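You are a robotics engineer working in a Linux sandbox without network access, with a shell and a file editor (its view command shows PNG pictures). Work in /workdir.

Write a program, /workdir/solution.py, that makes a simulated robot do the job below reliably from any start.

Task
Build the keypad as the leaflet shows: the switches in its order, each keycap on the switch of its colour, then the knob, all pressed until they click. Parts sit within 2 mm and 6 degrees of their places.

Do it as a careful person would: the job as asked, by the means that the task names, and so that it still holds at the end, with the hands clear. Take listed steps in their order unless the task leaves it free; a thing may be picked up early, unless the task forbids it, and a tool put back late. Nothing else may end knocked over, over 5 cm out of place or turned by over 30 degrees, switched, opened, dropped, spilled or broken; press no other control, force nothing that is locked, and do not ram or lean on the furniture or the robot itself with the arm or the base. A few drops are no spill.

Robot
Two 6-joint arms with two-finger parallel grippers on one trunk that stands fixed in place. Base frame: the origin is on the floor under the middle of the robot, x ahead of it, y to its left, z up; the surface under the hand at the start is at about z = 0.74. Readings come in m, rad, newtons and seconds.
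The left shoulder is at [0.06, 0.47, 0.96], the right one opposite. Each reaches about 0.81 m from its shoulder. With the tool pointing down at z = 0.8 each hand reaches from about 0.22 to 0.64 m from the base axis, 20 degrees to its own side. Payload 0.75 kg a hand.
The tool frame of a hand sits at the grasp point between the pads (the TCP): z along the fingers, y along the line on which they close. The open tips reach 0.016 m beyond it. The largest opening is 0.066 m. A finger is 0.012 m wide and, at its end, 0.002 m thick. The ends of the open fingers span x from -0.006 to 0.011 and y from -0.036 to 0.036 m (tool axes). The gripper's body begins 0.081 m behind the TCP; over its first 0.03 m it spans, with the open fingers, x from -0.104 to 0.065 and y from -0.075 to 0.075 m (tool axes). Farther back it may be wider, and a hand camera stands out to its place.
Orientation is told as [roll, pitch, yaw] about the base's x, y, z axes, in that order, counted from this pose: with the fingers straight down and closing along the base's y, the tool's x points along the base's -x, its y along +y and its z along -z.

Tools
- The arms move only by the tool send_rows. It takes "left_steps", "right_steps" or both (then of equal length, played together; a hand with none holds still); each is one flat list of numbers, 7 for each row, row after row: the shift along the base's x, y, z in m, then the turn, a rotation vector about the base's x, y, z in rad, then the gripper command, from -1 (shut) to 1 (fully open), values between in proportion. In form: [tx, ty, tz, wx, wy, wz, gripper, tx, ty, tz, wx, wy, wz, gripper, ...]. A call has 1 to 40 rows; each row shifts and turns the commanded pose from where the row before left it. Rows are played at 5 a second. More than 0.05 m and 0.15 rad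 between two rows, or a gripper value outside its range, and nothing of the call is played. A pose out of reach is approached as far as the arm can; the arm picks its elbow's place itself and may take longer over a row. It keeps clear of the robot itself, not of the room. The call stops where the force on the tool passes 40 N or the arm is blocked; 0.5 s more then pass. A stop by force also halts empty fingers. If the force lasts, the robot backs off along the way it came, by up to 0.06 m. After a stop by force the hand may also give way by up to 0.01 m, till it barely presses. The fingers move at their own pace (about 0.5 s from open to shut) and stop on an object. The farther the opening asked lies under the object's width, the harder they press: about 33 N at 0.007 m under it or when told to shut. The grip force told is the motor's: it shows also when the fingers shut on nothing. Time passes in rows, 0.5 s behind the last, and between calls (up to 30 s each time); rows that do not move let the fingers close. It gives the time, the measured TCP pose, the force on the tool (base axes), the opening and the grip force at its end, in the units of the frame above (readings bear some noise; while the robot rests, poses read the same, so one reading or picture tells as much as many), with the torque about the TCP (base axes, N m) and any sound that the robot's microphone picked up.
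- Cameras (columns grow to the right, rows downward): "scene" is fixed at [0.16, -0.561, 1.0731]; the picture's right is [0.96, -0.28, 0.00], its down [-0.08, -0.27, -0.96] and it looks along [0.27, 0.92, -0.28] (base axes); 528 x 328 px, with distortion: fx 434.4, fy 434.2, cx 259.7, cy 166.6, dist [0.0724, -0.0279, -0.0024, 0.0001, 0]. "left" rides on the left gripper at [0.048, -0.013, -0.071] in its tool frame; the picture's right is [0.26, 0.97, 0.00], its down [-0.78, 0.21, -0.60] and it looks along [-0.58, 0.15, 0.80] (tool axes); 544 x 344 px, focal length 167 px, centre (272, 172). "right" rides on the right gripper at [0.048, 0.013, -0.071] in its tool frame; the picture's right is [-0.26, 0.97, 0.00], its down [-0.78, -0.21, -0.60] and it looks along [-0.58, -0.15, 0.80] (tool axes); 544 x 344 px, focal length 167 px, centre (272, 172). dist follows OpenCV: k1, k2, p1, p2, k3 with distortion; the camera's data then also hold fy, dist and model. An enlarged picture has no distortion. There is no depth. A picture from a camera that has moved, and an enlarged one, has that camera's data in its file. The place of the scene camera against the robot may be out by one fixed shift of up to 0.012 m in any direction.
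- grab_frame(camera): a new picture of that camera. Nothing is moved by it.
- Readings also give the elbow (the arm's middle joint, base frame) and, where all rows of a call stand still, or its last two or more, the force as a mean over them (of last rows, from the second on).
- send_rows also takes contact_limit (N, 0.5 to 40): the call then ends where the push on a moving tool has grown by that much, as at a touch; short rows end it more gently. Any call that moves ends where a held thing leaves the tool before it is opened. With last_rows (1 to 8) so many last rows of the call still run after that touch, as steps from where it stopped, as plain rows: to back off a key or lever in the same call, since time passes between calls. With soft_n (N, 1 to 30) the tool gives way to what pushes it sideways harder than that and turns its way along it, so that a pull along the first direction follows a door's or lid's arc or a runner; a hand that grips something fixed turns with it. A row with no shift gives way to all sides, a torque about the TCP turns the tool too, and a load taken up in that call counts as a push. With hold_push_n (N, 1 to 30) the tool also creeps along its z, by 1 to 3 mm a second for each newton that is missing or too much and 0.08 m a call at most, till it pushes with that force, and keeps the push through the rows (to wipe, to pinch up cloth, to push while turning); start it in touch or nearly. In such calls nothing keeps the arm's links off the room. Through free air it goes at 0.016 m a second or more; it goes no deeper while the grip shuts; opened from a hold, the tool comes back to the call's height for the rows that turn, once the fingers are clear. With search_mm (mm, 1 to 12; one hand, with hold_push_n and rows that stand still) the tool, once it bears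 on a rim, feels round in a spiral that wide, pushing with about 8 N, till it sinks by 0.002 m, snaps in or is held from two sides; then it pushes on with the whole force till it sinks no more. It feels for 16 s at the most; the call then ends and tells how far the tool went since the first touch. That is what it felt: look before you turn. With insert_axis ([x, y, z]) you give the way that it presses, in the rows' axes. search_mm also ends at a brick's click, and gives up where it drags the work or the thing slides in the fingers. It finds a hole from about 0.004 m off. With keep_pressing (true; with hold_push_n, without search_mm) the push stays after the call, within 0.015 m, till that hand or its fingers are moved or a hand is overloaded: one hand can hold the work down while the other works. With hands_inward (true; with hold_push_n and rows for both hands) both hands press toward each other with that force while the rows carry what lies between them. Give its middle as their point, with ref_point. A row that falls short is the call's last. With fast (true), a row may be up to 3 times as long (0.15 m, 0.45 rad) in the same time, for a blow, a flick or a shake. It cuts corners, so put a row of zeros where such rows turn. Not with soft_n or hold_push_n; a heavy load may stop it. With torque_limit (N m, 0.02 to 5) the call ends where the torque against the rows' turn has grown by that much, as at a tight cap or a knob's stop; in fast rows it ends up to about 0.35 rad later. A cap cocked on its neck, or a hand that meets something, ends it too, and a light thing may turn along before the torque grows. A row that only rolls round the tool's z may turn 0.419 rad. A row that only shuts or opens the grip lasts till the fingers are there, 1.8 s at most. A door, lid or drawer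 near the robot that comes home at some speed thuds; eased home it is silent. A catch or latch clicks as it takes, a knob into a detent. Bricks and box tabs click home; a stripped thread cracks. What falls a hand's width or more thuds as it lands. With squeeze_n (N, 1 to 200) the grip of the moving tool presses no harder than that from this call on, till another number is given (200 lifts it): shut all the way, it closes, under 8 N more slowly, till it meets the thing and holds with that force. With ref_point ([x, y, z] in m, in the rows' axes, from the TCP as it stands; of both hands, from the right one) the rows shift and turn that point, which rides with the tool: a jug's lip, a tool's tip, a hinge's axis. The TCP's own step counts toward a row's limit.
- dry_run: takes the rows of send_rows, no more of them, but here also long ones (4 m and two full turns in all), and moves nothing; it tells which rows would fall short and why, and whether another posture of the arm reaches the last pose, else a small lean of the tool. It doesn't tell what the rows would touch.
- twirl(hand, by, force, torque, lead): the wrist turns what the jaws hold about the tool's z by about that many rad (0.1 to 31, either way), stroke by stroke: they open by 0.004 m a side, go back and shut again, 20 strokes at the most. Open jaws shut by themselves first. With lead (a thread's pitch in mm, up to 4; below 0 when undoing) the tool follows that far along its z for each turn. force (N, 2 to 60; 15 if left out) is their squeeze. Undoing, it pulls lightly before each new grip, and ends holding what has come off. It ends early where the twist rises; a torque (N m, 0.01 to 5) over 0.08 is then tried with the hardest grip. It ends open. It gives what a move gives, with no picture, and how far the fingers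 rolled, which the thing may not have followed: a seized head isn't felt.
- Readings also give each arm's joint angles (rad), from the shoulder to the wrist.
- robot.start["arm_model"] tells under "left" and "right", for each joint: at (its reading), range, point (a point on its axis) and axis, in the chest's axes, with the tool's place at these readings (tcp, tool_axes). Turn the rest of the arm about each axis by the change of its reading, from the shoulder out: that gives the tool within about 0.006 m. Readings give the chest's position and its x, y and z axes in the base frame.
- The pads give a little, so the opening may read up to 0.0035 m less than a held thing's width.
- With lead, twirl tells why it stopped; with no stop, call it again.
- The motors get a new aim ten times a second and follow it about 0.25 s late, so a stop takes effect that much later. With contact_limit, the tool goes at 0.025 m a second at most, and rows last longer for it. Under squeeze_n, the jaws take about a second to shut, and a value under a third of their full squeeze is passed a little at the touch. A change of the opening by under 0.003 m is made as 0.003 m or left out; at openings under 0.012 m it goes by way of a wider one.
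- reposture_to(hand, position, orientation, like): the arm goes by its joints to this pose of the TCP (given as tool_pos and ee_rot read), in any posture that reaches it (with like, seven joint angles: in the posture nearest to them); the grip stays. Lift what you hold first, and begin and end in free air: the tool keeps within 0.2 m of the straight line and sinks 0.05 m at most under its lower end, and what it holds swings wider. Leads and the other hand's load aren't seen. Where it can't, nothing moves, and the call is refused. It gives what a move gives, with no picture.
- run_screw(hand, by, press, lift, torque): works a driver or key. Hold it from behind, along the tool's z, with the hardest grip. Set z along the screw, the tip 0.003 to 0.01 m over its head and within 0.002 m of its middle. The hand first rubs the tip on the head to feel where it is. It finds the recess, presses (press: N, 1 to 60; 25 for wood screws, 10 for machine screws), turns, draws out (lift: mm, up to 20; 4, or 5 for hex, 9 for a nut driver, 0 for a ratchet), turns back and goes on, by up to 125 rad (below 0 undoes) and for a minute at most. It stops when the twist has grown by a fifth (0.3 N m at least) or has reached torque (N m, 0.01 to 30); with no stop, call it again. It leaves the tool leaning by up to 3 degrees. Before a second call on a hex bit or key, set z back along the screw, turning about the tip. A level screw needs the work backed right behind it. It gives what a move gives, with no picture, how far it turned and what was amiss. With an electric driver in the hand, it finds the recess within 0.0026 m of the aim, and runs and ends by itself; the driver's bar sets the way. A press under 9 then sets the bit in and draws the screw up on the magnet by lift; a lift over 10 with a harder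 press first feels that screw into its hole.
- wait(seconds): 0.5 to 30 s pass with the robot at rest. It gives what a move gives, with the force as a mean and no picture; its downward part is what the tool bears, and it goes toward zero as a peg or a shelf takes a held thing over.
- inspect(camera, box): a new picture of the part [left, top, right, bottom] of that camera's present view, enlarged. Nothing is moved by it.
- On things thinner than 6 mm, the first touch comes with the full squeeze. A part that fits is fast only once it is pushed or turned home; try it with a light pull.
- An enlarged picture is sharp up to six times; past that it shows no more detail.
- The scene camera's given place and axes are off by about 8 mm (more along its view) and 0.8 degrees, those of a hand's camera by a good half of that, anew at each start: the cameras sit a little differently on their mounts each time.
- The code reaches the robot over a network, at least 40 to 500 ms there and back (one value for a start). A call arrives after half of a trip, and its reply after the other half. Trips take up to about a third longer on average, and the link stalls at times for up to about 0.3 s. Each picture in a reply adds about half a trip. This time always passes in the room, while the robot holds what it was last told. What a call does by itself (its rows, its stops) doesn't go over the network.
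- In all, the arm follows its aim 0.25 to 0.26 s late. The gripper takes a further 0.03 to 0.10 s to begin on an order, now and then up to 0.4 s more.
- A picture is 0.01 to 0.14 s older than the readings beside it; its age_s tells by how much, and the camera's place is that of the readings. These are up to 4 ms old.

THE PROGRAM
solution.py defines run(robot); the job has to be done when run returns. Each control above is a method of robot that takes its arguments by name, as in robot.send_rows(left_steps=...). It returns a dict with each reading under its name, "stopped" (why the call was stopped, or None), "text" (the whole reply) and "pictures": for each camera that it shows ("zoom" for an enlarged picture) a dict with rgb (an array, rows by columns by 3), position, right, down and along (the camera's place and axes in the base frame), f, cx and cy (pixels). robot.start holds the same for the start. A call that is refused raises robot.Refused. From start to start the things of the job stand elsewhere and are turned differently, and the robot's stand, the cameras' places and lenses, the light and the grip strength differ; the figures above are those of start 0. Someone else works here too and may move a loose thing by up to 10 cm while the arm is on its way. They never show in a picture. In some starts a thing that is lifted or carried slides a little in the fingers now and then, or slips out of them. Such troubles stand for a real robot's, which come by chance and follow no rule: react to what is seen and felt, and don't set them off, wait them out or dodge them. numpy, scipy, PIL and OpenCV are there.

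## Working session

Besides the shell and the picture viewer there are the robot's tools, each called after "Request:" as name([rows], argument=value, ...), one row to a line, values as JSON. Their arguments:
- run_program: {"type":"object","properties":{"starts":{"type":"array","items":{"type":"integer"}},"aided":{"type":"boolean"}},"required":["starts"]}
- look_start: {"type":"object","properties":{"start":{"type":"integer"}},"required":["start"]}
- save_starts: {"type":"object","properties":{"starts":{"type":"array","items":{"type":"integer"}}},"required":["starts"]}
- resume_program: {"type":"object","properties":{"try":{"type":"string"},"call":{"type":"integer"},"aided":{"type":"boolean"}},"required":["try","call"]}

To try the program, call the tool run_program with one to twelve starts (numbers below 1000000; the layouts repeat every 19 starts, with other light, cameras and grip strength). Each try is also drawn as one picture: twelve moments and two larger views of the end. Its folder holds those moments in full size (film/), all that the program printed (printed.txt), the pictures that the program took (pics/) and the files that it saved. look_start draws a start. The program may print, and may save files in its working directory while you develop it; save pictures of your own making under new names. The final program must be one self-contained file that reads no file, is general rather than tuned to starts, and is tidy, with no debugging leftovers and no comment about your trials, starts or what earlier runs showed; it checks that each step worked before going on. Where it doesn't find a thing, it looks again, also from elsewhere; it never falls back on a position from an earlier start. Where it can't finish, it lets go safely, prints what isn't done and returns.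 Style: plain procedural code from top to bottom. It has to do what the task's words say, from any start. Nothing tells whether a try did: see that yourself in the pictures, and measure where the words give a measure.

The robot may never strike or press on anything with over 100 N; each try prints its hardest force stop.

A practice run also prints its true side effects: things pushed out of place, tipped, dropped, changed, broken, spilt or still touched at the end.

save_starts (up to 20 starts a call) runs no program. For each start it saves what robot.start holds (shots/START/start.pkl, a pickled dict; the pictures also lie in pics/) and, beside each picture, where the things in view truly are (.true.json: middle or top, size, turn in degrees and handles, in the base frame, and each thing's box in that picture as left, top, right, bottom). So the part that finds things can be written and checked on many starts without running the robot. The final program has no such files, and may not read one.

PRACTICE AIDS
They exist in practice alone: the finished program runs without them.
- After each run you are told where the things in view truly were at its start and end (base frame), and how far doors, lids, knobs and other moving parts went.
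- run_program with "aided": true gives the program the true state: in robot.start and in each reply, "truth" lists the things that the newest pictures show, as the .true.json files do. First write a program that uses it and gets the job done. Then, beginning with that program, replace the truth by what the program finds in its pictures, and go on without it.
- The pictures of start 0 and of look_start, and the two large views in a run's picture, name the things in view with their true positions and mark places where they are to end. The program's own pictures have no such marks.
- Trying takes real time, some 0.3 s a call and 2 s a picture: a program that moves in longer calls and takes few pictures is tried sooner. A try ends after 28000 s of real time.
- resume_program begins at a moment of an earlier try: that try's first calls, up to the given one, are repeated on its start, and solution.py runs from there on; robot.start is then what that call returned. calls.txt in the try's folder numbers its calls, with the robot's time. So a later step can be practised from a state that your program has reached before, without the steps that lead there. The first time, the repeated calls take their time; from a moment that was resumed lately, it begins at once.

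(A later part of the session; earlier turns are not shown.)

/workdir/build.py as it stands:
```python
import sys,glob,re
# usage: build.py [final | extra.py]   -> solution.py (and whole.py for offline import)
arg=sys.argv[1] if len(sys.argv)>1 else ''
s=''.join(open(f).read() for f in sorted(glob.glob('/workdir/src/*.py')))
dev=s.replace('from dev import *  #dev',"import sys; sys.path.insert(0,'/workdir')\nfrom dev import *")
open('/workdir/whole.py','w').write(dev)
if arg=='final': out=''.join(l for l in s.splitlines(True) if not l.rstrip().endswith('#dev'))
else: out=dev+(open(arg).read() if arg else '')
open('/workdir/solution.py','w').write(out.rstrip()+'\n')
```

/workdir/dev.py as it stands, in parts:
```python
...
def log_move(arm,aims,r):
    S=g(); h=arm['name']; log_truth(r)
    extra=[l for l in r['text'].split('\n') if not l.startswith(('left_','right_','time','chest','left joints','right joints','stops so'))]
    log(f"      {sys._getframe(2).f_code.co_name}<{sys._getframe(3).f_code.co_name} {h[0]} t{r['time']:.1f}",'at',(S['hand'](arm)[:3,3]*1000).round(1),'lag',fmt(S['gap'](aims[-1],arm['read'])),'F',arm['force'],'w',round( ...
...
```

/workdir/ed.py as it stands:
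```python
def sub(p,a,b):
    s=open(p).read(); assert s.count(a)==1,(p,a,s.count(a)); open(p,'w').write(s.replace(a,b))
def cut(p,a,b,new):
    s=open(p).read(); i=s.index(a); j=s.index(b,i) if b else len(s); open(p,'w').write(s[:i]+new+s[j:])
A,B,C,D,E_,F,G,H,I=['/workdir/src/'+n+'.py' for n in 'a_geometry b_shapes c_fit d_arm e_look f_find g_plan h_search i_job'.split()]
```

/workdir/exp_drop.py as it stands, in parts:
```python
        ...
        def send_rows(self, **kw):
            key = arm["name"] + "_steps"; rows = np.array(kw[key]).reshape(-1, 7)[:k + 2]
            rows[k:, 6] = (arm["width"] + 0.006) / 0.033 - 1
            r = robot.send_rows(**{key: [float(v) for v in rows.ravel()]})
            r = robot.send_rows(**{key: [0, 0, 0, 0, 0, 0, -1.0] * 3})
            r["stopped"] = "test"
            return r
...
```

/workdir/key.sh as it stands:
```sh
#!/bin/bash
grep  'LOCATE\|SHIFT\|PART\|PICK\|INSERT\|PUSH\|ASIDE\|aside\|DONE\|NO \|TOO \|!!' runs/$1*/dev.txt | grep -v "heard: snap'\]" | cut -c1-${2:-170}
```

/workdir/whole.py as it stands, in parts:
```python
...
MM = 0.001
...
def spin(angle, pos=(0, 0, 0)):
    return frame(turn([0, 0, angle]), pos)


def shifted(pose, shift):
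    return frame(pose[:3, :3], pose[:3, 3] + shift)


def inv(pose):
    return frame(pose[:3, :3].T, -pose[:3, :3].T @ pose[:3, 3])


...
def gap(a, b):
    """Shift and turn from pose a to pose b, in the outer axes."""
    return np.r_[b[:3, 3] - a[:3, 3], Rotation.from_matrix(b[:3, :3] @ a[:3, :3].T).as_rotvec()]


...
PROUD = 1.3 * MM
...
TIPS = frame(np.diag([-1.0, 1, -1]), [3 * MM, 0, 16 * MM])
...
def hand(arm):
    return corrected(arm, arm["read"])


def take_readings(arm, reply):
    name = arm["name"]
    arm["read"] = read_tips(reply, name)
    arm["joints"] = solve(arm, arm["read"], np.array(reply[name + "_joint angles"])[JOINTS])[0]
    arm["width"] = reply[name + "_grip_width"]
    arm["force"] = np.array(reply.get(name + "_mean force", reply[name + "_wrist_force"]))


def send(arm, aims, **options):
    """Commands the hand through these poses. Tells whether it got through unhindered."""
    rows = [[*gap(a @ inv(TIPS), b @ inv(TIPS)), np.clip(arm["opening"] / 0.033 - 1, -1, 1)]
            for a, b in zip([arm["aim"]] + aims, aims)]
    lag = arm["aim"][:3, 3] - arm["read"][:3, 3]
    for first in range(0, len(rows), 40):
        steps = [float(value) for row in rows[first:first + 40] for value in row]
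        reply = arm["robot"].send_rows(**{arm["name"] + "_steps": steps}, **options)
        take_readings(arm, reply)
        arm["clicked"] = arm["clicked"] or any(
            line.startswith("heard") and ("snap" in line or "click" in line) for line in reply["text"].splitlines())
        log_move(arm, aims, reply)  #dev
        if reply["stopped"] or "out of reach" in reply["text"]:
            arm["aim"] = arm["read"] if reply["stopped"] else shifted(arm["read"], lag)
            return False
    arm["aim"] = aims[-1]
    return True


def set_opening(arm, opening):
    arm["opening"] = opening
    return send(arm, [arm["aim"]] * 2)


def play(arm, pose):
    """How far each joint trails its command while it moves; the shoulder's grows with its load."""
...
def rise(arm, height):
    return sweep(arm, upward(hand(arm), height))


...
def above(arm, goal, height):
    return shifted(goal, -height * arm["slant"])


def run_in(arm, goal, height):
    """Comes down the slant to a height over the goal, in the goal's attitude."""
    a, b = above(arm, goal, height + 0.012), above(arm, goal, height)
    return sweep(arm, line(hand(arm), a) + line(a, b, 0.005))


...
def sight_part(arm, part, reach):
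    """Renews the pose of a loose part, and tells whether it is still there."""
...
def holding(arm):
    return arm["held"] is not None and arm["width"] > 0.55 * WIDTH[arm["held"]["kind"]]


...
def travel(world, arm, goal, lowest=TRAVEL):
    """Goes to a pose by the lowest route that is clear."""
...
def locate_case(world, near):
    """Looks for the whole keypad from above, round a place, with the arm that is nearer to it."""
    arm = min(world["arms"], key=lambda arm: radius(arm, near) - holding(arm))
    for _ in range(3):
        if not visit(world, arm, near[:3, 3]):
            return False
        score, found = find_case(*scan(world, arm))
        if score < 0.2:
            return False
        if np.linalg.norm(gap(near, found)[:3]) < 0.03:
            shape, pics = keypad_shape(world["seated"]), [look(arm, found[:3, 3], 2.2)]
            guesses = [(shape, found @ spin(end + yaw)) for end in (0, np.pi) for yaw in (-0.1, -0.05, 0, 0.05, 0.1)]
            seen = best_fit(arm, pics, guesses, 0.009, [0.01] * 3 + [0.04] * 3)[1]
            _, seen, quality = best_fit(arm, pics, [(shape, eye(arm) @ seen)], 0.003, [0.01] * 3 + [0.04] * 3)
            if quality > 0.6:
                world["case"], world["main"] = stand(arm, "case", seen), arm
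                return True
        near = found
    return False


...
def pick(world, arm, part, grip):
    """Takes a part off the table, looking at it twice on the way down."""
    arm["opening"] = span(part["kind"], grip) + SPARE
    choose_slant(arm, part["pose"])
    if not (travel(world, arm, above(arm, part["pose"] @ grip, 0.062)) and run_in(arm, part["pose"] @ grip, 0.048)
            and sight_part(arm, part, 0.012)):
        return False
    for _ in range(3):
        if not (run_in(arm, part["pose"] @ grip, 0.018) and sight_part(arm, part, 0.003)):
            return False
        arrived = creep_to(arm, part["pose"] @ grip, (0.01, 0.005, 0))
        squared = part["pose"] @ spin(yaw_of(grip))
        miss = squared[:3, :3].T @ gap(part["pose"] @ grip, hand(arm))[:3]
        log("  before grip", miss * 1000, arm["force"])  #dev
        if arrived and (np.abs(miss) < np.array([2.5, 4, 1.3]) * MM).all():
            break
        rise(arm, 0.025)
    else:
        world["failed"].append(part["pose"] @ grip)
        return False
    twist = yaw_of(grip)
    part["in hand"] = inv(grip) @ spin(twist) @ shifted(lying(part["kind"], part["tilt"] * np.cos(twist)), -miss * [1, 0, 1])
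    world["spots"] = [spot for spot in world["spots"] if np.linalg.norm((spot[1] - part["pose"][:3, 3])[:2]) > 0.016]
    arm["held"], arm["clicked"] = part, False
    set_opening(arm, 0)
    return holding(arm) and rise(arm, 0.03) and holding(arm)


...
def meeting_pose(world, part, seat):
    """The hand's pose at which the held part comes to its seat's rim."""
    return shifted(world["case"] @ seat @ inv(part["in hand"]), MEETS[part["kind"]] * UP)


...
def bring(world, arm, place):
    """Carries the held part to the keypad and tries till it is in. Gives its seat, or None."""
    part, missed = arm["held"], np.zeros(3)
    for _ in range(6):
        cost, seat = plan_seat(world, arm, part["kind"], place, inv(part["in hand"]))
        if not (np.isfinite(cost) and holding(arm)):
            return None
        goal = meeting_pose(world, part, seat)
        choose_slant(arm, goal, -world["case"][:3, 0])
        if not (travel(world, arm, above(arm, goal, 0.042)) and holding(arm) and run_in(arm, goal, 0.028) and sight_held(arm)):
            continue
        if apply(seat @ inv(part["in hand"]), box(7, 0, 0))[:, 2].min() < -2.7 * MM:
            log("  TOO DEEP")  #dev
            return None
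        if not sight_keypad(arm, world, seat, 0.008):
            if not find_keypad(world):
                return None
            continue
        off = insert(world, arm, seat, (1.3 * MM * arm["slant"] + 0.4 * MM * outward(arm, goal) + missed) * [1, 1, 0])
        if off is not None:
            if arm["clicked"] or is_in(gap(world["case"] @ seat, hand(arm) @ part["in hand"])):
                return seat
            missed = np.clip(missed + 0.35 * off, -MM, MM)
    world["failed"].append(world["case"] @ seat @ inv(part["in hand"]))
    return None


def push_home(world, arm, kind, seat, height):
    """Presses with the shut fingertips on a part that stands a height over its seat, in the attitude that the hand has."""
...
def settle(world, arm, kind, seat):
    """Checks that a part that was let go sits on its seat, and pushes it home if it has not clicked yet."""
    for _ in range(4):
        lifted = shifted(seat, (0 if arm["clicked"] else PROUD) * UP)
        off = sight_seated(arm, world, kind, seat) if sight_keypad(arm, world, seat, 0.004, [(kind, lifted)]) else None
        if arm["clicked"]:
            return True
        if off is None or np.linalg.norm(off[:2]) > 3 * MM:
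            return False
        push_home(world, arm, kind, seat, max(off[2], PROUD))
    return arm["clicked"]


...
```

```bash
cd /workdir && python3 - <<'E'
from ed import *
cut(D,'def send(','def set_opening(','''def send(arm, aims, **options):
    """Commands the hand through these poses. Tells whether it got through unhindered."""
    lag = arm["aim"][:3, 3] - arm["read"][:3, 3]
    grip = np.clip(arm["opening"] / 0.033 - 1, -1, 1)
    for first in range(0, len(aims), 40):
        batch = aims[first:first + 40]
        steps = [float(value) for a, b in zip([arm["aim"]] + batch, batch)
                 for value in (*gap(a @ inv(TIPS), b @ inv(TIPS)), grip)]
        try:
            reply = arm["robot"].send_rows(**{arm["name"] + "_steps": steps}, **options)
        except arm["robot"].Refused:
            log("  NO refused")  #dev
            return False
        take_readings(arm, reply)
        sounds = " ".join(text for text in reply["text"].splitlines() if text.startswith("heard"))
        arm["clicked"] = arm["clicked"] or "snap" in sounds or "click" in sounds
        log_move(arm, aims, reply)  #dev
        if reply["stopped"] or "out of reach" in reply["text"]:
            arm["aim"] = arm["read"] if reply["stopped"] else shifted(arm["read"], lag)
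            return False
        arm["aim"] = batch[-1]
    return True


''')
s=open(D).read().replace(', **options','');open(D,'w').write(s)
cut(I,'    if not (travel(world, arm, above(arm, part["pose"] @ grip, 0.062))','        arrived = creep_to','''    for _ in range(3):
        if not (travel(world, arm, above(arm, part["pose"] @ grip, 0.062))
                and run_in(arm, part["pose"] @ grip, 0.048) and sight_part(arm, part, 0.012)
                and run_in(arm, part["pose"] @ grip, 0.018) and sight_part(arm, part, 0.003)):
            return False
''')
sub(I,'''            break
        rise(arm, 0.025)
    else:
        world["failed"].append(part["pose"] @ grip)
''','''            break
    else:
        world["failed"].append(part["pose"] @ grip)
''')
sub(I,'''        if not (np.isfinite(cost) and holding(arm)):
            return None
        goal = meeting_pose(world, part, seat)
''','''        goal = meeting_pose(world, part, seat)
        if not holding(arm):
            return seat if np.linalg.norm(gap(hand(arm), goal)[:2]) < 0.012 else None
        if not np.isfinite(cost):
            return None
''')
sub(I,'''"""Carries the held part to the keypad and tries till it is in. Gives its seat, or None."""''','''"""Carries the held part to the keypad. Gives its seat once it is in or has slipped out right over it, or None."""''')
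sub(I,'''        if off is None or np.linalg.norm(off[:2]) > 3 * MM:
            return False
        push_home(world, arm, kind, seat, max(off[2], PROUD))
''','''        if off is not None and np.linalg.norm(off[:2]) < 3 * MM:
            push_home(world, arm, kind, seat, max(off[2], PROUD))
        else:
            log("  NO part on seat")  #dev
            rise(arm, 0.005)
''')
E
cat > exp_fault.py <<'E'

import os
rng = np.random.default_rng(int.from_bytes(os.urandom(4), "little"))
STATE = {"part": None, "when": None, "done": set(), "world": None}
_send, _pick = send, pick
def pick(world, arm, part, grip):
    key = (part["kind"], part["colour"]); STATE["world"] = world; STATE["when"] = None
    if key not in STATE["done"] and not part["tilt"]:
        STATE["done"].add(key)
        STATE["when"] = rng.choice(["none", "rise", "travel", "low", "case"], p=[0.3, 0.15, 0.2, 0.2, 0.15])
    return _pick(world, arm, part, grip)
def send(arm, aims):
    names = []; f = sys._getframe(1)
    while f: names.append(f.f_code.co_name); f = f.f_back
    when = STATE["when"]
    if holding(arm) and arm["opening"] == 0 and when:
        if when == "case" and "travel" in names and "bring" in names:
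            STATE["when"] = None; w = STATE["world"]; a = rng.uniform(0, 6.3); d = rng.uniform(0.015, 0.09)
            ok = _send(arm, aims)
            w["case"] = shifted(w["case"] @ spin(rng.uniform(-0.4, 0.4)), [d * np.cos(a), d * np.sin(a), 0])
            log("  NO FAULT case", d); return False
        if (when == "rise" and "rise" in names) or (when == "travel" and "travel" in names) or (when == "low" and "insert" in names and "creep" in names):
            STATE["when"] = None
            k = int(rng.integers(0, max(1, len(aims) * 2 // 3))) if when != "low" else len(aims) - 1
            if k: _send(arm, aims[:k])
            arm["opening"] = arm["width"] + 0.006; _send(arm, aims[k:k + 2] if len(aims) > k + 1 else aims[-1:] * 2)
            arm["opening"] = 0; _send(arm, [arm["aim"]] * 3)
            log("  NO FAULT drop", when, hand(arm)[:3, 3] * 1000); return False
    return _send(arm, aims)
E
python3 build.py exp_fault.py && python3 -c "import whole"
```

```text
(no output)
```

Request:
run_program(starts=[229,231,236,240,255,260])

```text
start 229: the program ran to its end; ended at 1365 s after 946 calls; force stops 0; side effects: none; picture: runs/038_start229/film.png
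truly, at the start (base frame, m): keypad case middle [0.478, 0.172, 0.756], turned 177.0 degrees; green key switch middle [0.421, 0.045, 0.748], turned -179.0 degrees; green keycap middle [0.363, 0.046, 0.746], turned -147.0 degrees; red key switch middle [0.393, 0.107, 0.748], turned 50.0 degrees; red keycap middle [0.369, 0.249, 0.746], turned 123.0 degrees; white key switch middle [0.406, -0.126, 0.748], turned 168.0 degrees; white keycap middle [0.438, -0.002, 0.746], turned -63.0 degrees; blue key switch middle [0.292, 0.03, 0.748], turned -98.0 degrees; blue keycap middle [0.33, 0.145, 0.746], turned -49.0 degrees; yellow key switch middle [0.402, -0.015, 0.748], turned 177.0 degrees; yellow keycap middle [0.531, 0.024, 0.746], turned -180.0 degrees; keypad knob middle [0.418, 0.349, 0.748], turned -135.0 degrees; keypad leaflet middle [0.71, 0.109, 0.873], turned -89.0 degrees
truly, at the end (base frame, m): keypad case middle [0.476, 0.173, 0.756], turned 177.0 degrees; green key switch middle [0.531, 0.168, 0.762], turned 177.0 degrees; green keycap middle [0.531, 0.168, 0.772], turned -4.0 degrees; red key switch middle [0.512, 0.169, 0.762], turned 87.0 degrees; red keycap middle [0.512, 0.169, 0.772], turned 177.0 degrees; white key switch middle [0.493, 0.17, 0.762], turned 177.0 degrees; white keycap middle [0.493, 0.17, 0.772], turned 177.0 degrees; blue keycap middle [0.474, 0.171, 0.772], turned 86.0 degrees; yellow key switch middle [0.455, 0.172, 0.762], turned 177.0 degrees; yellow keycap middle [0.455, 0.172, 0.772], turned -93.0 degrees; keypad knob middle [0.42, 0.174, 0.769], turned -146.0 degrees; speaker volume knob middle [0.625, -0.495, 0.91], turned to 0.0 degrees (shut 0.0, open 270.0)
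truly, parts that move: speaker volume knob turns from 0 (shut) to 270 (open) degrees: 0 at the start, 0 to 0 on the way, 0 at the end
The keypad is built.

start 231: the program ran to its end; ended at 1198 s after 871 calls; force stops 0; side effects: none; picture: runs/038_start231/film.png
truly, at the start (base frame, m): keypad case middle [0.385, 0.07, 0.756], turned 82.0 degrees; green key switch middle [0.585, 0.114, 0.748], turned -47.0 degrees; green keycap middle [0.39, 0.347, 0.746], turned 50.0 degrees; red key switch middle [0.491, -0.065, 0.748], turned -126.0 degrees; red keycap middle [0.571, 0.156, 0.746], turned -43.0 degrees; white key switch middle [0.494, 0.11, 0.748], turned -133.0 degrees; white keycap middle [0.596, 0.387, 0.746], turned -166.0 degrees; blue key switch middle [0.537, 0.091, 0.748], turned -145.0 degrees; blue keycap middle [0.536, 0.371, 0.746], turned -96.0 degrees; yellow key switch middle [0.344, -0.122, 0.748], turned -20.0 degrees; yellow keycap middle [0.417, 0.25, 0.746], turned 46.0 degrees; keypad knob middle [0.571, 0.231, 0.748], turned 143.0 degrees
truly, at the end (base frame, m): keypad case middle [0.387, 0.068, 0.756], turned 83.0 degrees; green keycap middle [0.379, 0.014, 0.772], turned 84.0 degrees; red key switch middle [0.381, 0.032, 0.762], turned 173.0 degrees; red keycap middle [0.381, 0.032, 0.772], turned 83.0 degrees; white key switch middle [0.383, 0.051, 0.762], turned 173.0 degrees; white keycap middle [0.383, 0.051, 0.772], turned 172.0 degrees; blue keycap middle [0.386, 0.07, 0.772], turned -97.0 degrees; yellow key switch middle [0.388, 0.089, 0.762], turned -6.0 degrees; yellow keycap middle [0.388, 0.089, 0.772], turned -7.0 degrees; keypad knob middle [0.392, 0.124, 0.769], turned 131.0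 degrees
truly, parts that move: speaker volume knob turns from 0 (shut) to 270 (open) degrees: 0 at the start, 0 to 0 on the way, 0 at the end
The keypad is built.

start 236: the program ran to its end; ended at 1961 s after 1457 calls; force stops 0; side effects: none; picture: runs/038_start236/film.png
truly, at the start (base frame, m): keypad case middle [0.338, 0.14, 0.756], turned 163.0 degrees; green key switch middle [0.424, -0.047, 0.748], turned 71.0 degrees; green keycap middle [0.313, 0.361, 0.746], turned -75.0 degrees; red key switch middle [0.552, 0.072, 0.748], turned -33.0 degrees; red keycap middle [0.462, 0.101, 0.746], turned -62.0 degrees; white key switch middle [0.373, 0.298, 0.748], turned 102.0 degrees; white keycap middle [0.299, 0.054, 0.746], turned -71.0 degrees; blue key switch middle [0.396, 0.06, 0.748], turned 54.0 degrees; blue keycap middle [0.466, 0.165, 0.746], turned -71.0 degrees; yellow key switch middle [0.473, -0.114, 0.748], turned -82.0 degrees; yellow keycap middle [0.349, 0.066, 0.746], turned -105.0 degrees; keypad knob middle [0.28, 0.238, 0.748], turned 38.0 degrees
truly, at the end (base frame, m): keypad case middle [0.335, 0.144, 0.756], turned 166.0 degrees; green key switch middle [0.388, 0.129, 0.762], turned 167.0 degrees; green keycap middle [0.388, 0.129, 0.772], turned -104.0 degrees; red key switch middle [0.37, 0.133, 0.762], turned -104.0 degrees; red keycap middle [0.37, 0.133, 0.772], turned -104.0 degrees; white key switch middle [0.351, 0.138, 0.762], turned 77.0 degrees; white keycap middle [0.351, 0.138, 0.772], turned -14.0 degrees; blue key switch middle [0.333, 0.143, 0.762], turned 166.0 degrees; blue keycap middle [0.333, 0.143, 0.772], turned -104.0 degrees; yellow key switch middle [0.314, 0.147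, 0.762], turned -14.0 degrees; yellow keycap middle [0.314, 0.147, 0.772], turned -103.0 degrees; keypad knob middle [0.28, 0.155, 0.769], turned -20.0 degrees; speaker volume knob middle [0.625, -0.495, 0.91], turned to 0.0 degrees (shut 0.0, open 270.0)
truly, parts that move: speaker volume knob turns from 0 (shut) to 270 (open) degrees: 0 at the start, 0 to 0 on the way, 0 at the end
The keypad is built.

start 240: the program ran to its end; ended at 1047 s after 602 calls; force stops 0; side effects: keypad blue cap on the floor; picture: runs/038_start240/film.png
truly, at the start (base frame, m): keypad case middle [0.346, -0.006, 0.756], turned -176.0 degrees; green key switch middle [0.452, 0.165, 0.748], turned 137.0 degrees; green keycap middle [0.367, 0.426, 0.746], turned 110.0 degrees; red key switch middle [0.323, 0.163, 0.748], turned -132.0 degrees; red keycap middle [0.402, 0.18, 0.746], turned 81.0 degrees; white key switch middle [0.411, -0.072, 0.748], turned 127.0 degrees; white keycap middle [0.529, 0.22, 0.746], turned -158.0 degrees; blue key switch middle [0.285, 0.261, 0.748], turned 5.0 degrees; blue keycap middle [0.265, 0.204, 0.746], turned -137.0 degrees; yellow key switch middle [0.573, -0.073, 0.748], turned 35.0 degrees; yellow keycap middle [0.542, 0.32, 0.746], turned -111.0 degrees; keypad knob middle [0.492, 0.005, 0.748], turned -136.0 degrees; keypad leaflet middle [0.726, 0.129, 0.873], turned -92.0 degrees
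truly, at the end (base frame, m): keypad case middle [0.343, -0.005, 0.756], turned -175.0 degrees; green key switch middle [0.398, -0.002, 0.762], turned -85.0 degrees; green keycap middle [0.398, -0.002, 0.772], turned 5.0 degrees; red keycap middle [0.379, -0.004, 0.772], turned 95.0 degrees; white key switch middle [0.36, -0.006, 0.762], turned -85.0 degrees; white keycap middle [0.36, -0.006, 0.772], turned 95.0 degrees; blue key switch middle [0.341, -0.007, 0.762], turned 5.0 degrees; yellow key switch middle [0.322, -0.009, 0.762], turned 95.0 degrees; yellow keycap middle [0.542, 0.32, 0.746], turned -111.0 degrees; keypad knob middle [0.492, 0.005, 0.748], turned -136.0 degrees; speaker volume knob middle [0.625, -0.495, 0.91], turned to 0.0 degrees (shut 0.0, open 270.0)
truly, parts that move: speaker volume knob turns from 0 (shut) to 270 (open) degrees: 0 at the start, 0 to 0 on the way, 0 at the end
Not done: blue cap, yellow cap, black knob

start 255: the program ran to its end; ended at 425 s after 275 calls; force stops 1, the hardest at 40 N; side effects: none; picture: runs/038_start255/film.png
truly, at the start (base frame, m): keypad case middle [0.338, 0.14, 0.756], turned 163.0 degrees; green key switch middle [0.424, -0.047, 0.748], turned 71.0 degrees; green keycap middle [0.313, 0.361, 0.746], turned -75.0 degrees; red key switch middle [0.552, 0.072, 0.748], turned -33.0 degrees; red keycap middle [0.462, 0.101, 0.746], turned -62.0 degrees; white key switch middle [0.373, 0.298, 0.748], turned 102.0 degrees; white keycap middle [0.299, 0.054, 0.746], turned -71.0 degrees; blue key switch middle [0.396, 0.06, 0.748], turned 54.0 degrees; blue keycap middle [0.466, 0.165, 0.746], turned -71.0 degrees; yellow key switch middle [0.473, -0.114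, 0.748], turned -82.0 degrees; yellow keycap middle [0.349, 0.066, 0.746], turned -105.0 degrees; keypad knob middle [0.28, 0.238, 0.748], turned 38.0 degrees; keypad leaflet middle [0.711, 0.13, 0.873], turned -99.0 degrees
truly, at the end (base frame, m): keypad case middle [0.339, 0.139, 0.756], turned 162.0 degrees; green key switch middle [0.391, 0.12, 0.762], turned 161.0 degrees; green keycap middle [0.313, 0.361, 0.746], turned -75.0 degrees; red key switch middle [0.372, 0.126, 0.762], turned -18.0 degrees; red keycap middle [0.462, 0.101, 0.746], turned -62.0 degrees; white key switch middle [0.355, 0.132, 0.765], turned 94.0 degrees; white keycap middle [0.299, 0.054, 0.746], turned -71.0 degrees; blue key switch middle [0.396, 0.06, 0.748], turned 54.0 degrees; blue keycap middle [0.466, 0.165, 0.746], turned -71.0 degrees; yellow key switch middle [0.473, -0.114, 0.748], turned -82.0 degrees; yellow keycap middle [0.349, 0.066, 0.746], turned -105.0 degrees; keypad knob middle [0.28, 0.238, 0.748], turned 38.0 degrees; speaker volume knob middle [0.625, -0.495, 0.91], turned to 0.0 degrees (shut 0.0, open 270.0)
truly, parts that move: speaker volume knob turns from 0 (shut) to 270 (open) degrees: 0 at the start, 0 to 0 on the way, 0 at the end
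Not done: white switch, blue switch, yellow switch, green cap, red cap, white cap, blue cap, yellow cap, black knob

start 260: the program ran to its end; ended at 724 s after 515 calls; force stops 0; side effects: none; picture: runs/038_start260/film.png
truly, at the start (base frame, m): keypad case middle [0.402, -0.124, 0.756], turned 28.0 degrees; green key switch middle [0.326, -0.261, 0.748], turned -65.0 degrees; green keycap middle [0.316, -0.023, 0.746], turned -103.0 degrees; red key switch middle [0.425, -0.209, 0.748], turned -169.0 degrees; red keycap middle [0.384, 0.018, 0.746], turned -12.0 degrees; white key switch middle [0.507, -0.01, 0.748], turned 51.0 degrees; white keycap middle [0.242, -0.065, 0.746], turned 139.0 degrees; blue key switch middle [0.212, -0.274, 0.748], turned -153.0 degrees; blue keycap middle [0.255, -0.167, 0.746], turned -95.0 degrees; yellow key switch middle [0.287, -0.325, 0.748], turned -47.0 degrees; yellow keycap middle [0.548, -0.193, 0.746], turned 136.0 degrees; keypad knob middle [0.303, -0.078, 0.748], turned -7.0 degrees; keypad leaflet middle [0.601, -0.354, 0.873], turned -139.0 degrees
truly, at the end (base frame, m): keypad case middle [0.402, -0.124, 0.756], turned 28.0 degrees; green key switch middle [0.352, -0.149, 0.762], turned 28.0 degrees; green keycap middle [0.352, -0.149, 0.772], turned -62.0 degrees; red key switch middle [0.369, -0.14, 0.762], turned -152.0 degrees; red keycap middle [0.379, -0.157, 0.767], turned -83.0 degrees; white key switch middle [0.386, -0.131, 0.762], turned 28.0 degrees; white keycap middle [0.242, -0.065, 0.746], turned 139.0 degrees; blue key switch middle [0.403, -0.122, 0.762], turned -152.0 degrees; blue keycap middle [0.255, -0.167, 0.746], turned -95.0 degrees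; yellow key switch middle [0.419, -0.113, 0.762], turned -62.0 degrees; yellow keycap middle [0.548, -0.193, 0.746], turned 136.0 degrees; keypad knob middle [0.303, -0.078, 0.748], turned -7.0 degrees; keypad leaflet middle [0.601, -0.354, 0.873], turned -139.0 degrees
Not done: red cap, white cap, blue cap, yellow cap, black knob
```

```bash
cd /workdir && for s in 229 231 236 240 255 260; do echo "== $s"; grep "LOCATE\|FAULT\|DONE\|NO \|tilt [1-9]\|!! \['stop" runs/038_start$s/dev.txt | grep -v "  fit" | sed 's/LOCATE /L:/; s/  NO FAULT//; s/\[.*\]//; s/  PART [a-z]* [a-z]*  *[0-9]* //; s/  NO part on seat/nps/; s/DONE.*/OK\n/' | cut -c1-40 | tr '\n' ';' | sed 's/;;/\n/g' | grep "drop\|case\|tilt\|NO"; done
```

```text
== 229
L:green switch; drop rise ;L:green switch;OK
L:red switch; drop rise ;L:red switch;OK
L:green cap; drop low ;nps;L:green cap;tilt 180;L:green cap;tilt 106;L:green cap;OK
L:blue cap; drop travel ;L:blue cap;tilt 180;L:blue cap;tilt 106;L:blue cap;OK
L:black knob; case 0.06445794989135328;OK
== 231
L:green switch; drop rise ;L:green switch;OK
L:green cap; drop low ;L:green cap;tilt 106;L:green cap;tilt 106;L:green cap;tilt 106;L:green cap;tilt 106;L:green cap;tilt 106;L:green cap;tilt 106;L:green cap;tilt 106;L:green cap;tilt 106;L:green cap;OK
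L:red cap; drop rise ;L:red cap;OK
L:white cap; drop travel ;L:white cap;OK
L:yellow cap; drop rise ;L:yellow cap;OK
L:black knob; drop rise ;L:black knob;OK
== 236
L:blue switch; drop travel ;L:blue switch;tilt 110;L:blue switch;tilt 110;L:blue switch;tilt 110;L:blue switch;tilt 110;L:blue switch;OK
L:yellow switch; drop travel ;L:yellow switch;L:yellow switch;OK
L:green cap; drop rise ;L:green cap;OK
L:red cap; case 0.0857418935423784;L:red cap;tilt 106;L:red cap;tilt 180;L:red cap;L:red cap;tilt 180;L:red cap;tilt 106;L:red cap;OK
L:blue cap; drop travel ;L:blue cap;OK
L:yellow cap; case 0.029661460328338413;OK
L:black knob; drop travel ;L:black knob;L:black knob;OK
== 240
L:green switch; drop travel ;L:green switch;OK
L:red switch; drop travel ;L:red switch;OK
L:blue switch; drop travel ;L:blue switch;OK
L:red cap; case 0.054292680580213894;OK
L:white cap; drop rise ;L:white cap;OK
L:blue cap; drop low ;L:blue cap;
== 255
L:green switch; drop rise ;L:green switch;L:green switch;OK
L:red switch; drop travel ;L:red switch;OK
L:white switch;      send<creep l t314.9 at ; drop low ;nps;nps;nps;nps;L:white switch;
== 260
L:green cap; drop travel ;L:green cap;OK
L:red cap; drop low ;nps;nps;L:red cap;
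```

```bash
cd /workdir && f=runs/038_start236/dev.txt; n=$(grep -n "FAULT case 0.085" $f | cut -d: -f1); sed -n "$n,$((n+75))p" $f | grep -v "^     \[" | cut -c1-175 | head -64
```

```text
  NO FAULT case 0.0857418935423784
  travel left 0.065 [0, 5, 1]
      send<sweep l t920.7 at [280.1 110.8 812.8] lag [7.04 2.06 0.17 2.52 1.58 0.8 ] F [ 3.59 -5.33 -2.18] w 16.7
      send<sweep l t922.3 at [284.6 111.6 798.3] lag [2.44 3.04 6.9  2.17 1.51 0.93] F [-3.3  4.   1.7] w 16.7
  fit sight_held [0.63 0.63 0.6  0.56] vs guess [-1.87  0.18 -1.13 -0.02  2.07  0.16] tilt [-1.6  0.8  0. ] 2.1
  held [-1.98  0.25 -2.22  0.06  2.07  0.16] width 0.0167
  fit sight_keypad [0.11 0.11 0.1 ] vs guess [ 0.46  6.08  2.63 -0.18 -0.06  0.78] tilt [-1.6  0.8  0. ] 2.1
  travel left 0.065 [4, 9, 1]
      send<sweep l t926.9 at [261.2 104.9 906.4] lag [ 7.75  4.41 -4.45  3.14  0.75  1.53] F [-0.01  0.48 -3.27] w 16.7
  scan [213] left blue(475,135) | all 3
  find_case 0.53 [340. 136.] 164
  travel left 0.065 [0, 4, 1]
      send<sweep l t930.9 at [339.3 137.7 909.3] lag [4.42 3.02 4.54 2.09 0.49 0.91] F [-3.75  4.69 -0.49] w 16.7
  scan [214] left blue(465,150) yellow(346,58) white(233,-0) white(293,55) | all 4
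  find_case 0.16 [292. 108.] 72
  travel left 0.065 [0, 6, 1]
      send<sweep l t935.2 at [ 218.1  172.2 1053.8] lag [10.91 -0.43 -0.67  3.09  1.3   0.6 ] F [ 0.08  0.46 -2.98] w 16.7
  scan [215] left blue(467,125) | all 3
  find_case 0.1 [258. 394.] 40
  travel left 0.065 [0, 3, 1]
      send<sweep l t938.9 at [ 268.2  157.8 1044.9] lag [ 8.63 -4.14  2.77  2.11  1.54  1.01] F [ 3.26 -5.29  2.25] w 16.7
  scan [216] left blue(474,135) yellow(347,46) white(273,-145) white(294,42) black(295,228) | all 5
  find_case 0.27 [284. 106.] 84
  travel left 0.065 [0, 2, 1]
      send<sweep l t942.6 at [ 323.8  143.5 1052.2] lag [ 5.87 -3.75  6.81  1.73  1.27  0.37] F [ 0.73 -1.06  1.2 ] w 16.7
  scan [217] left blue(477,148) yellow(350,59) | all 5
  find_case 0.29 [374. 134.] 160
  travel left 0.065 [0, 2, 1]
      send<sweep l t946.2 at [ 379.6  127.6 1071.7] lag [ 7.69 -3.57  7.82  1.11  0.87  0.79] F [ 0.12 -0.51  1.79] w 16.7
  scan [218] left blue(480,161) | all 5
  find_case 0.12 [566. -76.] 40
  travel left 0.065 [0, 6, 1]
      send<sweep l t950.5 at [ 260.   320.4 1056. ] lag [10.92 -4.    7.93  1.44  1.25  0.65] F [ 2.62 -3.08  2.13] w 16.7
  travel right 0.065 [0, 6, 1]
      send<sweep r t952.8 at [ 215.4 -177.7 1049.4] lag [ 0.21 -4.19  3.93  0.44  0.16 -0.22] F [-2.26 -4.12 -2.92] w 66.0
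  scan [219] right  | all 4
  find_case 0.13 [554. -32.] 8
  travel right 0.065 [0, 2, 1]
      send<sweep r t956.6 at [ 270.7 -158.6 1042.7] lag [ 1.98 -0.47 -0.09  0.07  0.76 -0.47] F [3.5  4.28 1.49] w 66.0
  scan [220] right yellow(336,66) white(285,54) | all 3
  find_case 0.36 [302. 154.] 172
  travel right 0.065 [0, 2, 1]
      send<sweep r t960.3 at [ 323.4 -142.9 1051.9] lag [ 0.57 -0.55 -0.8   0.14  1.04  0.5 ] F [3.36 4.22 1.65] w 66.0
  scan [221] right blue(446,163) yellow(338,59) | all 3
  find_case 0.27 [348. 138.] 168
  travel right 0.065 [0, 2, 1]
      send<sweep r t963.9 at [ 375.4 -127.4 1069.6] lag [-1.21 -2.89  3.56  0.34  0.62  0.73] F [-0.17 -1.44  0.99] w 66.0
  scan [222] right blue(449,155) | all 3
  find_case 0.15 [602. -52.] 96
  travel right 0.065 [0, 7, 1]
      send<sweep r t968.5 at [ 261.8 -321.1 1059.8] lag [ 0.84 -0.13  6.55  0.69 -0.01  0.09] F [2.36 2.8  2.  ] w 66.0
  travel left 0.065 [0, 9, 1]
      send<sweep l t971.3 at [298.4 156.6 904.3] lag [6.14 3.05 5.4  2.   0.47 1.46] F [-2.99  4.1  -0.68] w 16.7
  scan [223] left black(293,235) | all 3
  find_case 0.23 [334. 136.] 156
  travel left 0.065 [0, 2, 1]
      send<sweep l t974.9 at [333.5 136.9 907.8] lag [3.89 0.98 4.88 2.23 0.53 0.81] F [-3.94  4.37 -0.87] w 16.7
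  scan [224] left yellow(343,59) white(232,-1) white(293,54) | all 4
  find_case 0.17 [340. 146.] 8
  travel left 0.065 [0, 2, 1]
      send<sweep l t978.5 at [375.2 134.8 908.1] lag [4.89 1.33 4.6  2.   0.54 0.67] F [-4.6   4.95 -0.3 ] w 16.7
  scan [225] left blue(472,149) yellow(347,63) white(294,59) | all 5
  find_case 0.16 [348. 106.] 52
  travel left 0.065 [0, 8, 1]
```

```bash
cd /workdir && ./key.sh 038_start231 150 | awk '/green cap/{p=1} /DONE 6/{p=0} p' | grep -v "LOCATE\|ASIDE True True"; ./key.sh 038_start236 150 | awk '/blue switch/{p=1} /DONE 4/{p=0} p' | grep -v "LOCATE\|ASIDE True True"
```

```text
  PART green cap [392.48 343.02] 52 tilt 0
PICK left direct lean 0.0 twist -90 cost 0.03 radius 0.356 tipped 0
  NO FAULT drop low [374.35   7.52 779.39]
  aside [307.62   8.16 741.65] [-2.04 -0.02  0.  ] [0. 0. 0.]
  PART green cap [304.02   8.67] 84 tilt 106
PICK left relay lean 0.87 twist 180 cost 3.96 radius 0.522 tipped 1.84
  PART green cap [305.06   8.85] 83 tilt 106
PICK left relay lean 0.87 twist 180 cost 3.96 radius 0.522 tipped 1.84
  PART green cap [304.88   8.94] 83 tilt 106
PICK left relay lean 0.87 twist 180 cost 3.96 radius 0.522 tipped 1.84
  PART green cap [306.01   9.25] 83 tilt 106
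PICK left relay lean 0.87 twist 180 cost 3.96 radius 0.522 tipped 1.84
  PART green cap [305.63   9.41] 83 tilt 106
PICK left relay lean 0.87 twist 180 cost 3.97 radius 0.522 tipped 1.84
  PART green cap [304.85   9.21] 83 tilt 106
PICK left relay lean 0.87 twist 180 cost 3.96 radius 0.522 tipped 1.84
  PART green cap [305.45   8.91] 83 tilt 106
PICK left relay lean 0.87 twist 180 cost 3.96 radius 0.522 tipped 1.84
  PART green cap [305.48   9.62] 83 tilt 106
PICK left relay lean 0.87 twist 180 cost 3.96 radius 0.522 tipped 1.84
  aside [309.61  26.78 746.13] [ 25.8 -14.9   0. ] [-22.39  12.93   0.  ]
  PART green cap [311.12  23.88] 63 tilt 0
PICK left direct lean 0.0 twist -90 cost 0.01 radius 0.512 tipped 0
  INSERT cap True [ 0.13 -0.27 -0.13 -0.07 -0.27  0.21]
  PART blue switch [397.27  57.08] 48 tilt 0
PICK left direct lean 0.0 twist -90 cost 0.0 radius 0.533 tipped 0
  NO FAULT drop travel [377.3   78.74 809.73]
ASIDE True False
  PART blue switch [410.8   68.06] 41 tilt 110
PICK left relay lean 0.78 twist 180 cost 4.71 radius 0.533 tipped 1.92
  PART blue switch [410.43  73.29] 41 tilt 110
PICK left relay lean 0.78 twist 180 cost 4.72 radius 0.529 tipped 1.92
  PART blue switch [407.65  75.75] 41 tilt 110
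PICK left relay lean 0.65 twist 180 cost 5.07 radius 0.526 tipped 1.92
  aside [357.45  56.   748.94] [ -0.   -29.79   0.  ] [ 0.   42.96 -0.  ]
      send<sweep l t550.5 at [341.   58.6 794. ] lag [-3.82  3.59  8.43  1.9   1.51  0.15] F [-1.4  3.5  1.5] w 14.3 !! ["left hand out of reach, appr
  PART blue switch [331.53  40.5 ] 28 tilt 110
PICK left relay lean 0.78 twist 180 cost 4.79 radius 0.508 tipped 1.92
  aside [306.68   7.24 749.72] [-14.9  25.8   0. ] [ 17.76 -30.76   0.  ]
  PART blue switch [313.29   5.21] 28 tilt 0
PICK left direct lean 0.0 twist -90 cost 0.0 radius 0.529 tipped 0
  INSERT switch False [0.25 0.71 2.91 0.39 1.08 0.27]
  PUSH True [ 1.41  0.19 10.12  0.9   0.38 -0.58]
```

```bash
cd /workdir && ls && wc -l src/* && cat build.py && cat ed.py
```

```text
__pycache__
ana1.py
ana2.py
ana3.py
ana4.py
ana5.py
build.py
calib1.py
calib2.py
calib3.py
dev.py
devlib.py
ed.py
exp1.py
exp2.py
exp3.py
exp_drop.py
exp_fault.py
exp_look.py
exp_res.py
fing.py
fing2.py
fing3.py
fing4.py
fitlib.py
key.sh
kin.py
lay.py
lib.py
mont.py
pics
reach.py
rep.py
runs
shots
show.sh
solution.py
src
st2.py
st3.py
st4.py
st_ins.py
start0
t4.py
t_find.py
t_plan.py
t_plan0.py
tile.py
tmp
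vis.py
whole.py
   77 src/a_geometry.py
  142 src/b_shapes.py
  106 src/c_fit.py
  204 src/d_arm.py
  116 src/e_look.py
  107 src/f_find.py
  217 src/g_plan.py
  156 src/h_search.py
  228 src/i_job.py
 1353 total
import sys,glob,re
# usage: build.py [final | extra.py]   -> solution.py (and whole.py for offline import)
arg=sys.argv[1] if len(sys.argv)>1 else ''
s=''.join(open(f).read() for f in sorted(glob.glob('/workdir/src/*.py')))
dev=s.replace('from dev import *  #dev',"import sys; sys.path.insert(0,'/workdir')\nfrom dev import *")
open('/workdir/whole.py','w').write(dev)
if arg=='final': out=''.join(l for l in s.splitlines(True) if not l.rstrip().endswith('#dev'))
else: out=dev+(open(arg).read() if arg else '')
open('/workdir/solution.py','w').write(out.rstrip()+'\n')
def sub(p,a,b):
    s=open(p).read(); assert s.count(a)==1,(p,a,s.count(a)); open(p,'w').write(s.replace(a,b))
def cut(p,a,b,new):
    s=open(p).read(); i=s.index(a); j=s.index(b,i) if b else len(s); open(p,'w').write(s[:i]+new+s[j:])
A,B,C,D,E_,F,G,H,I=['/workdir/src/'+n+'.py' for n in 'a_geometry b_shapes c_fit d_arm e_look f_find g_plan h_search i_job'.split()]
```

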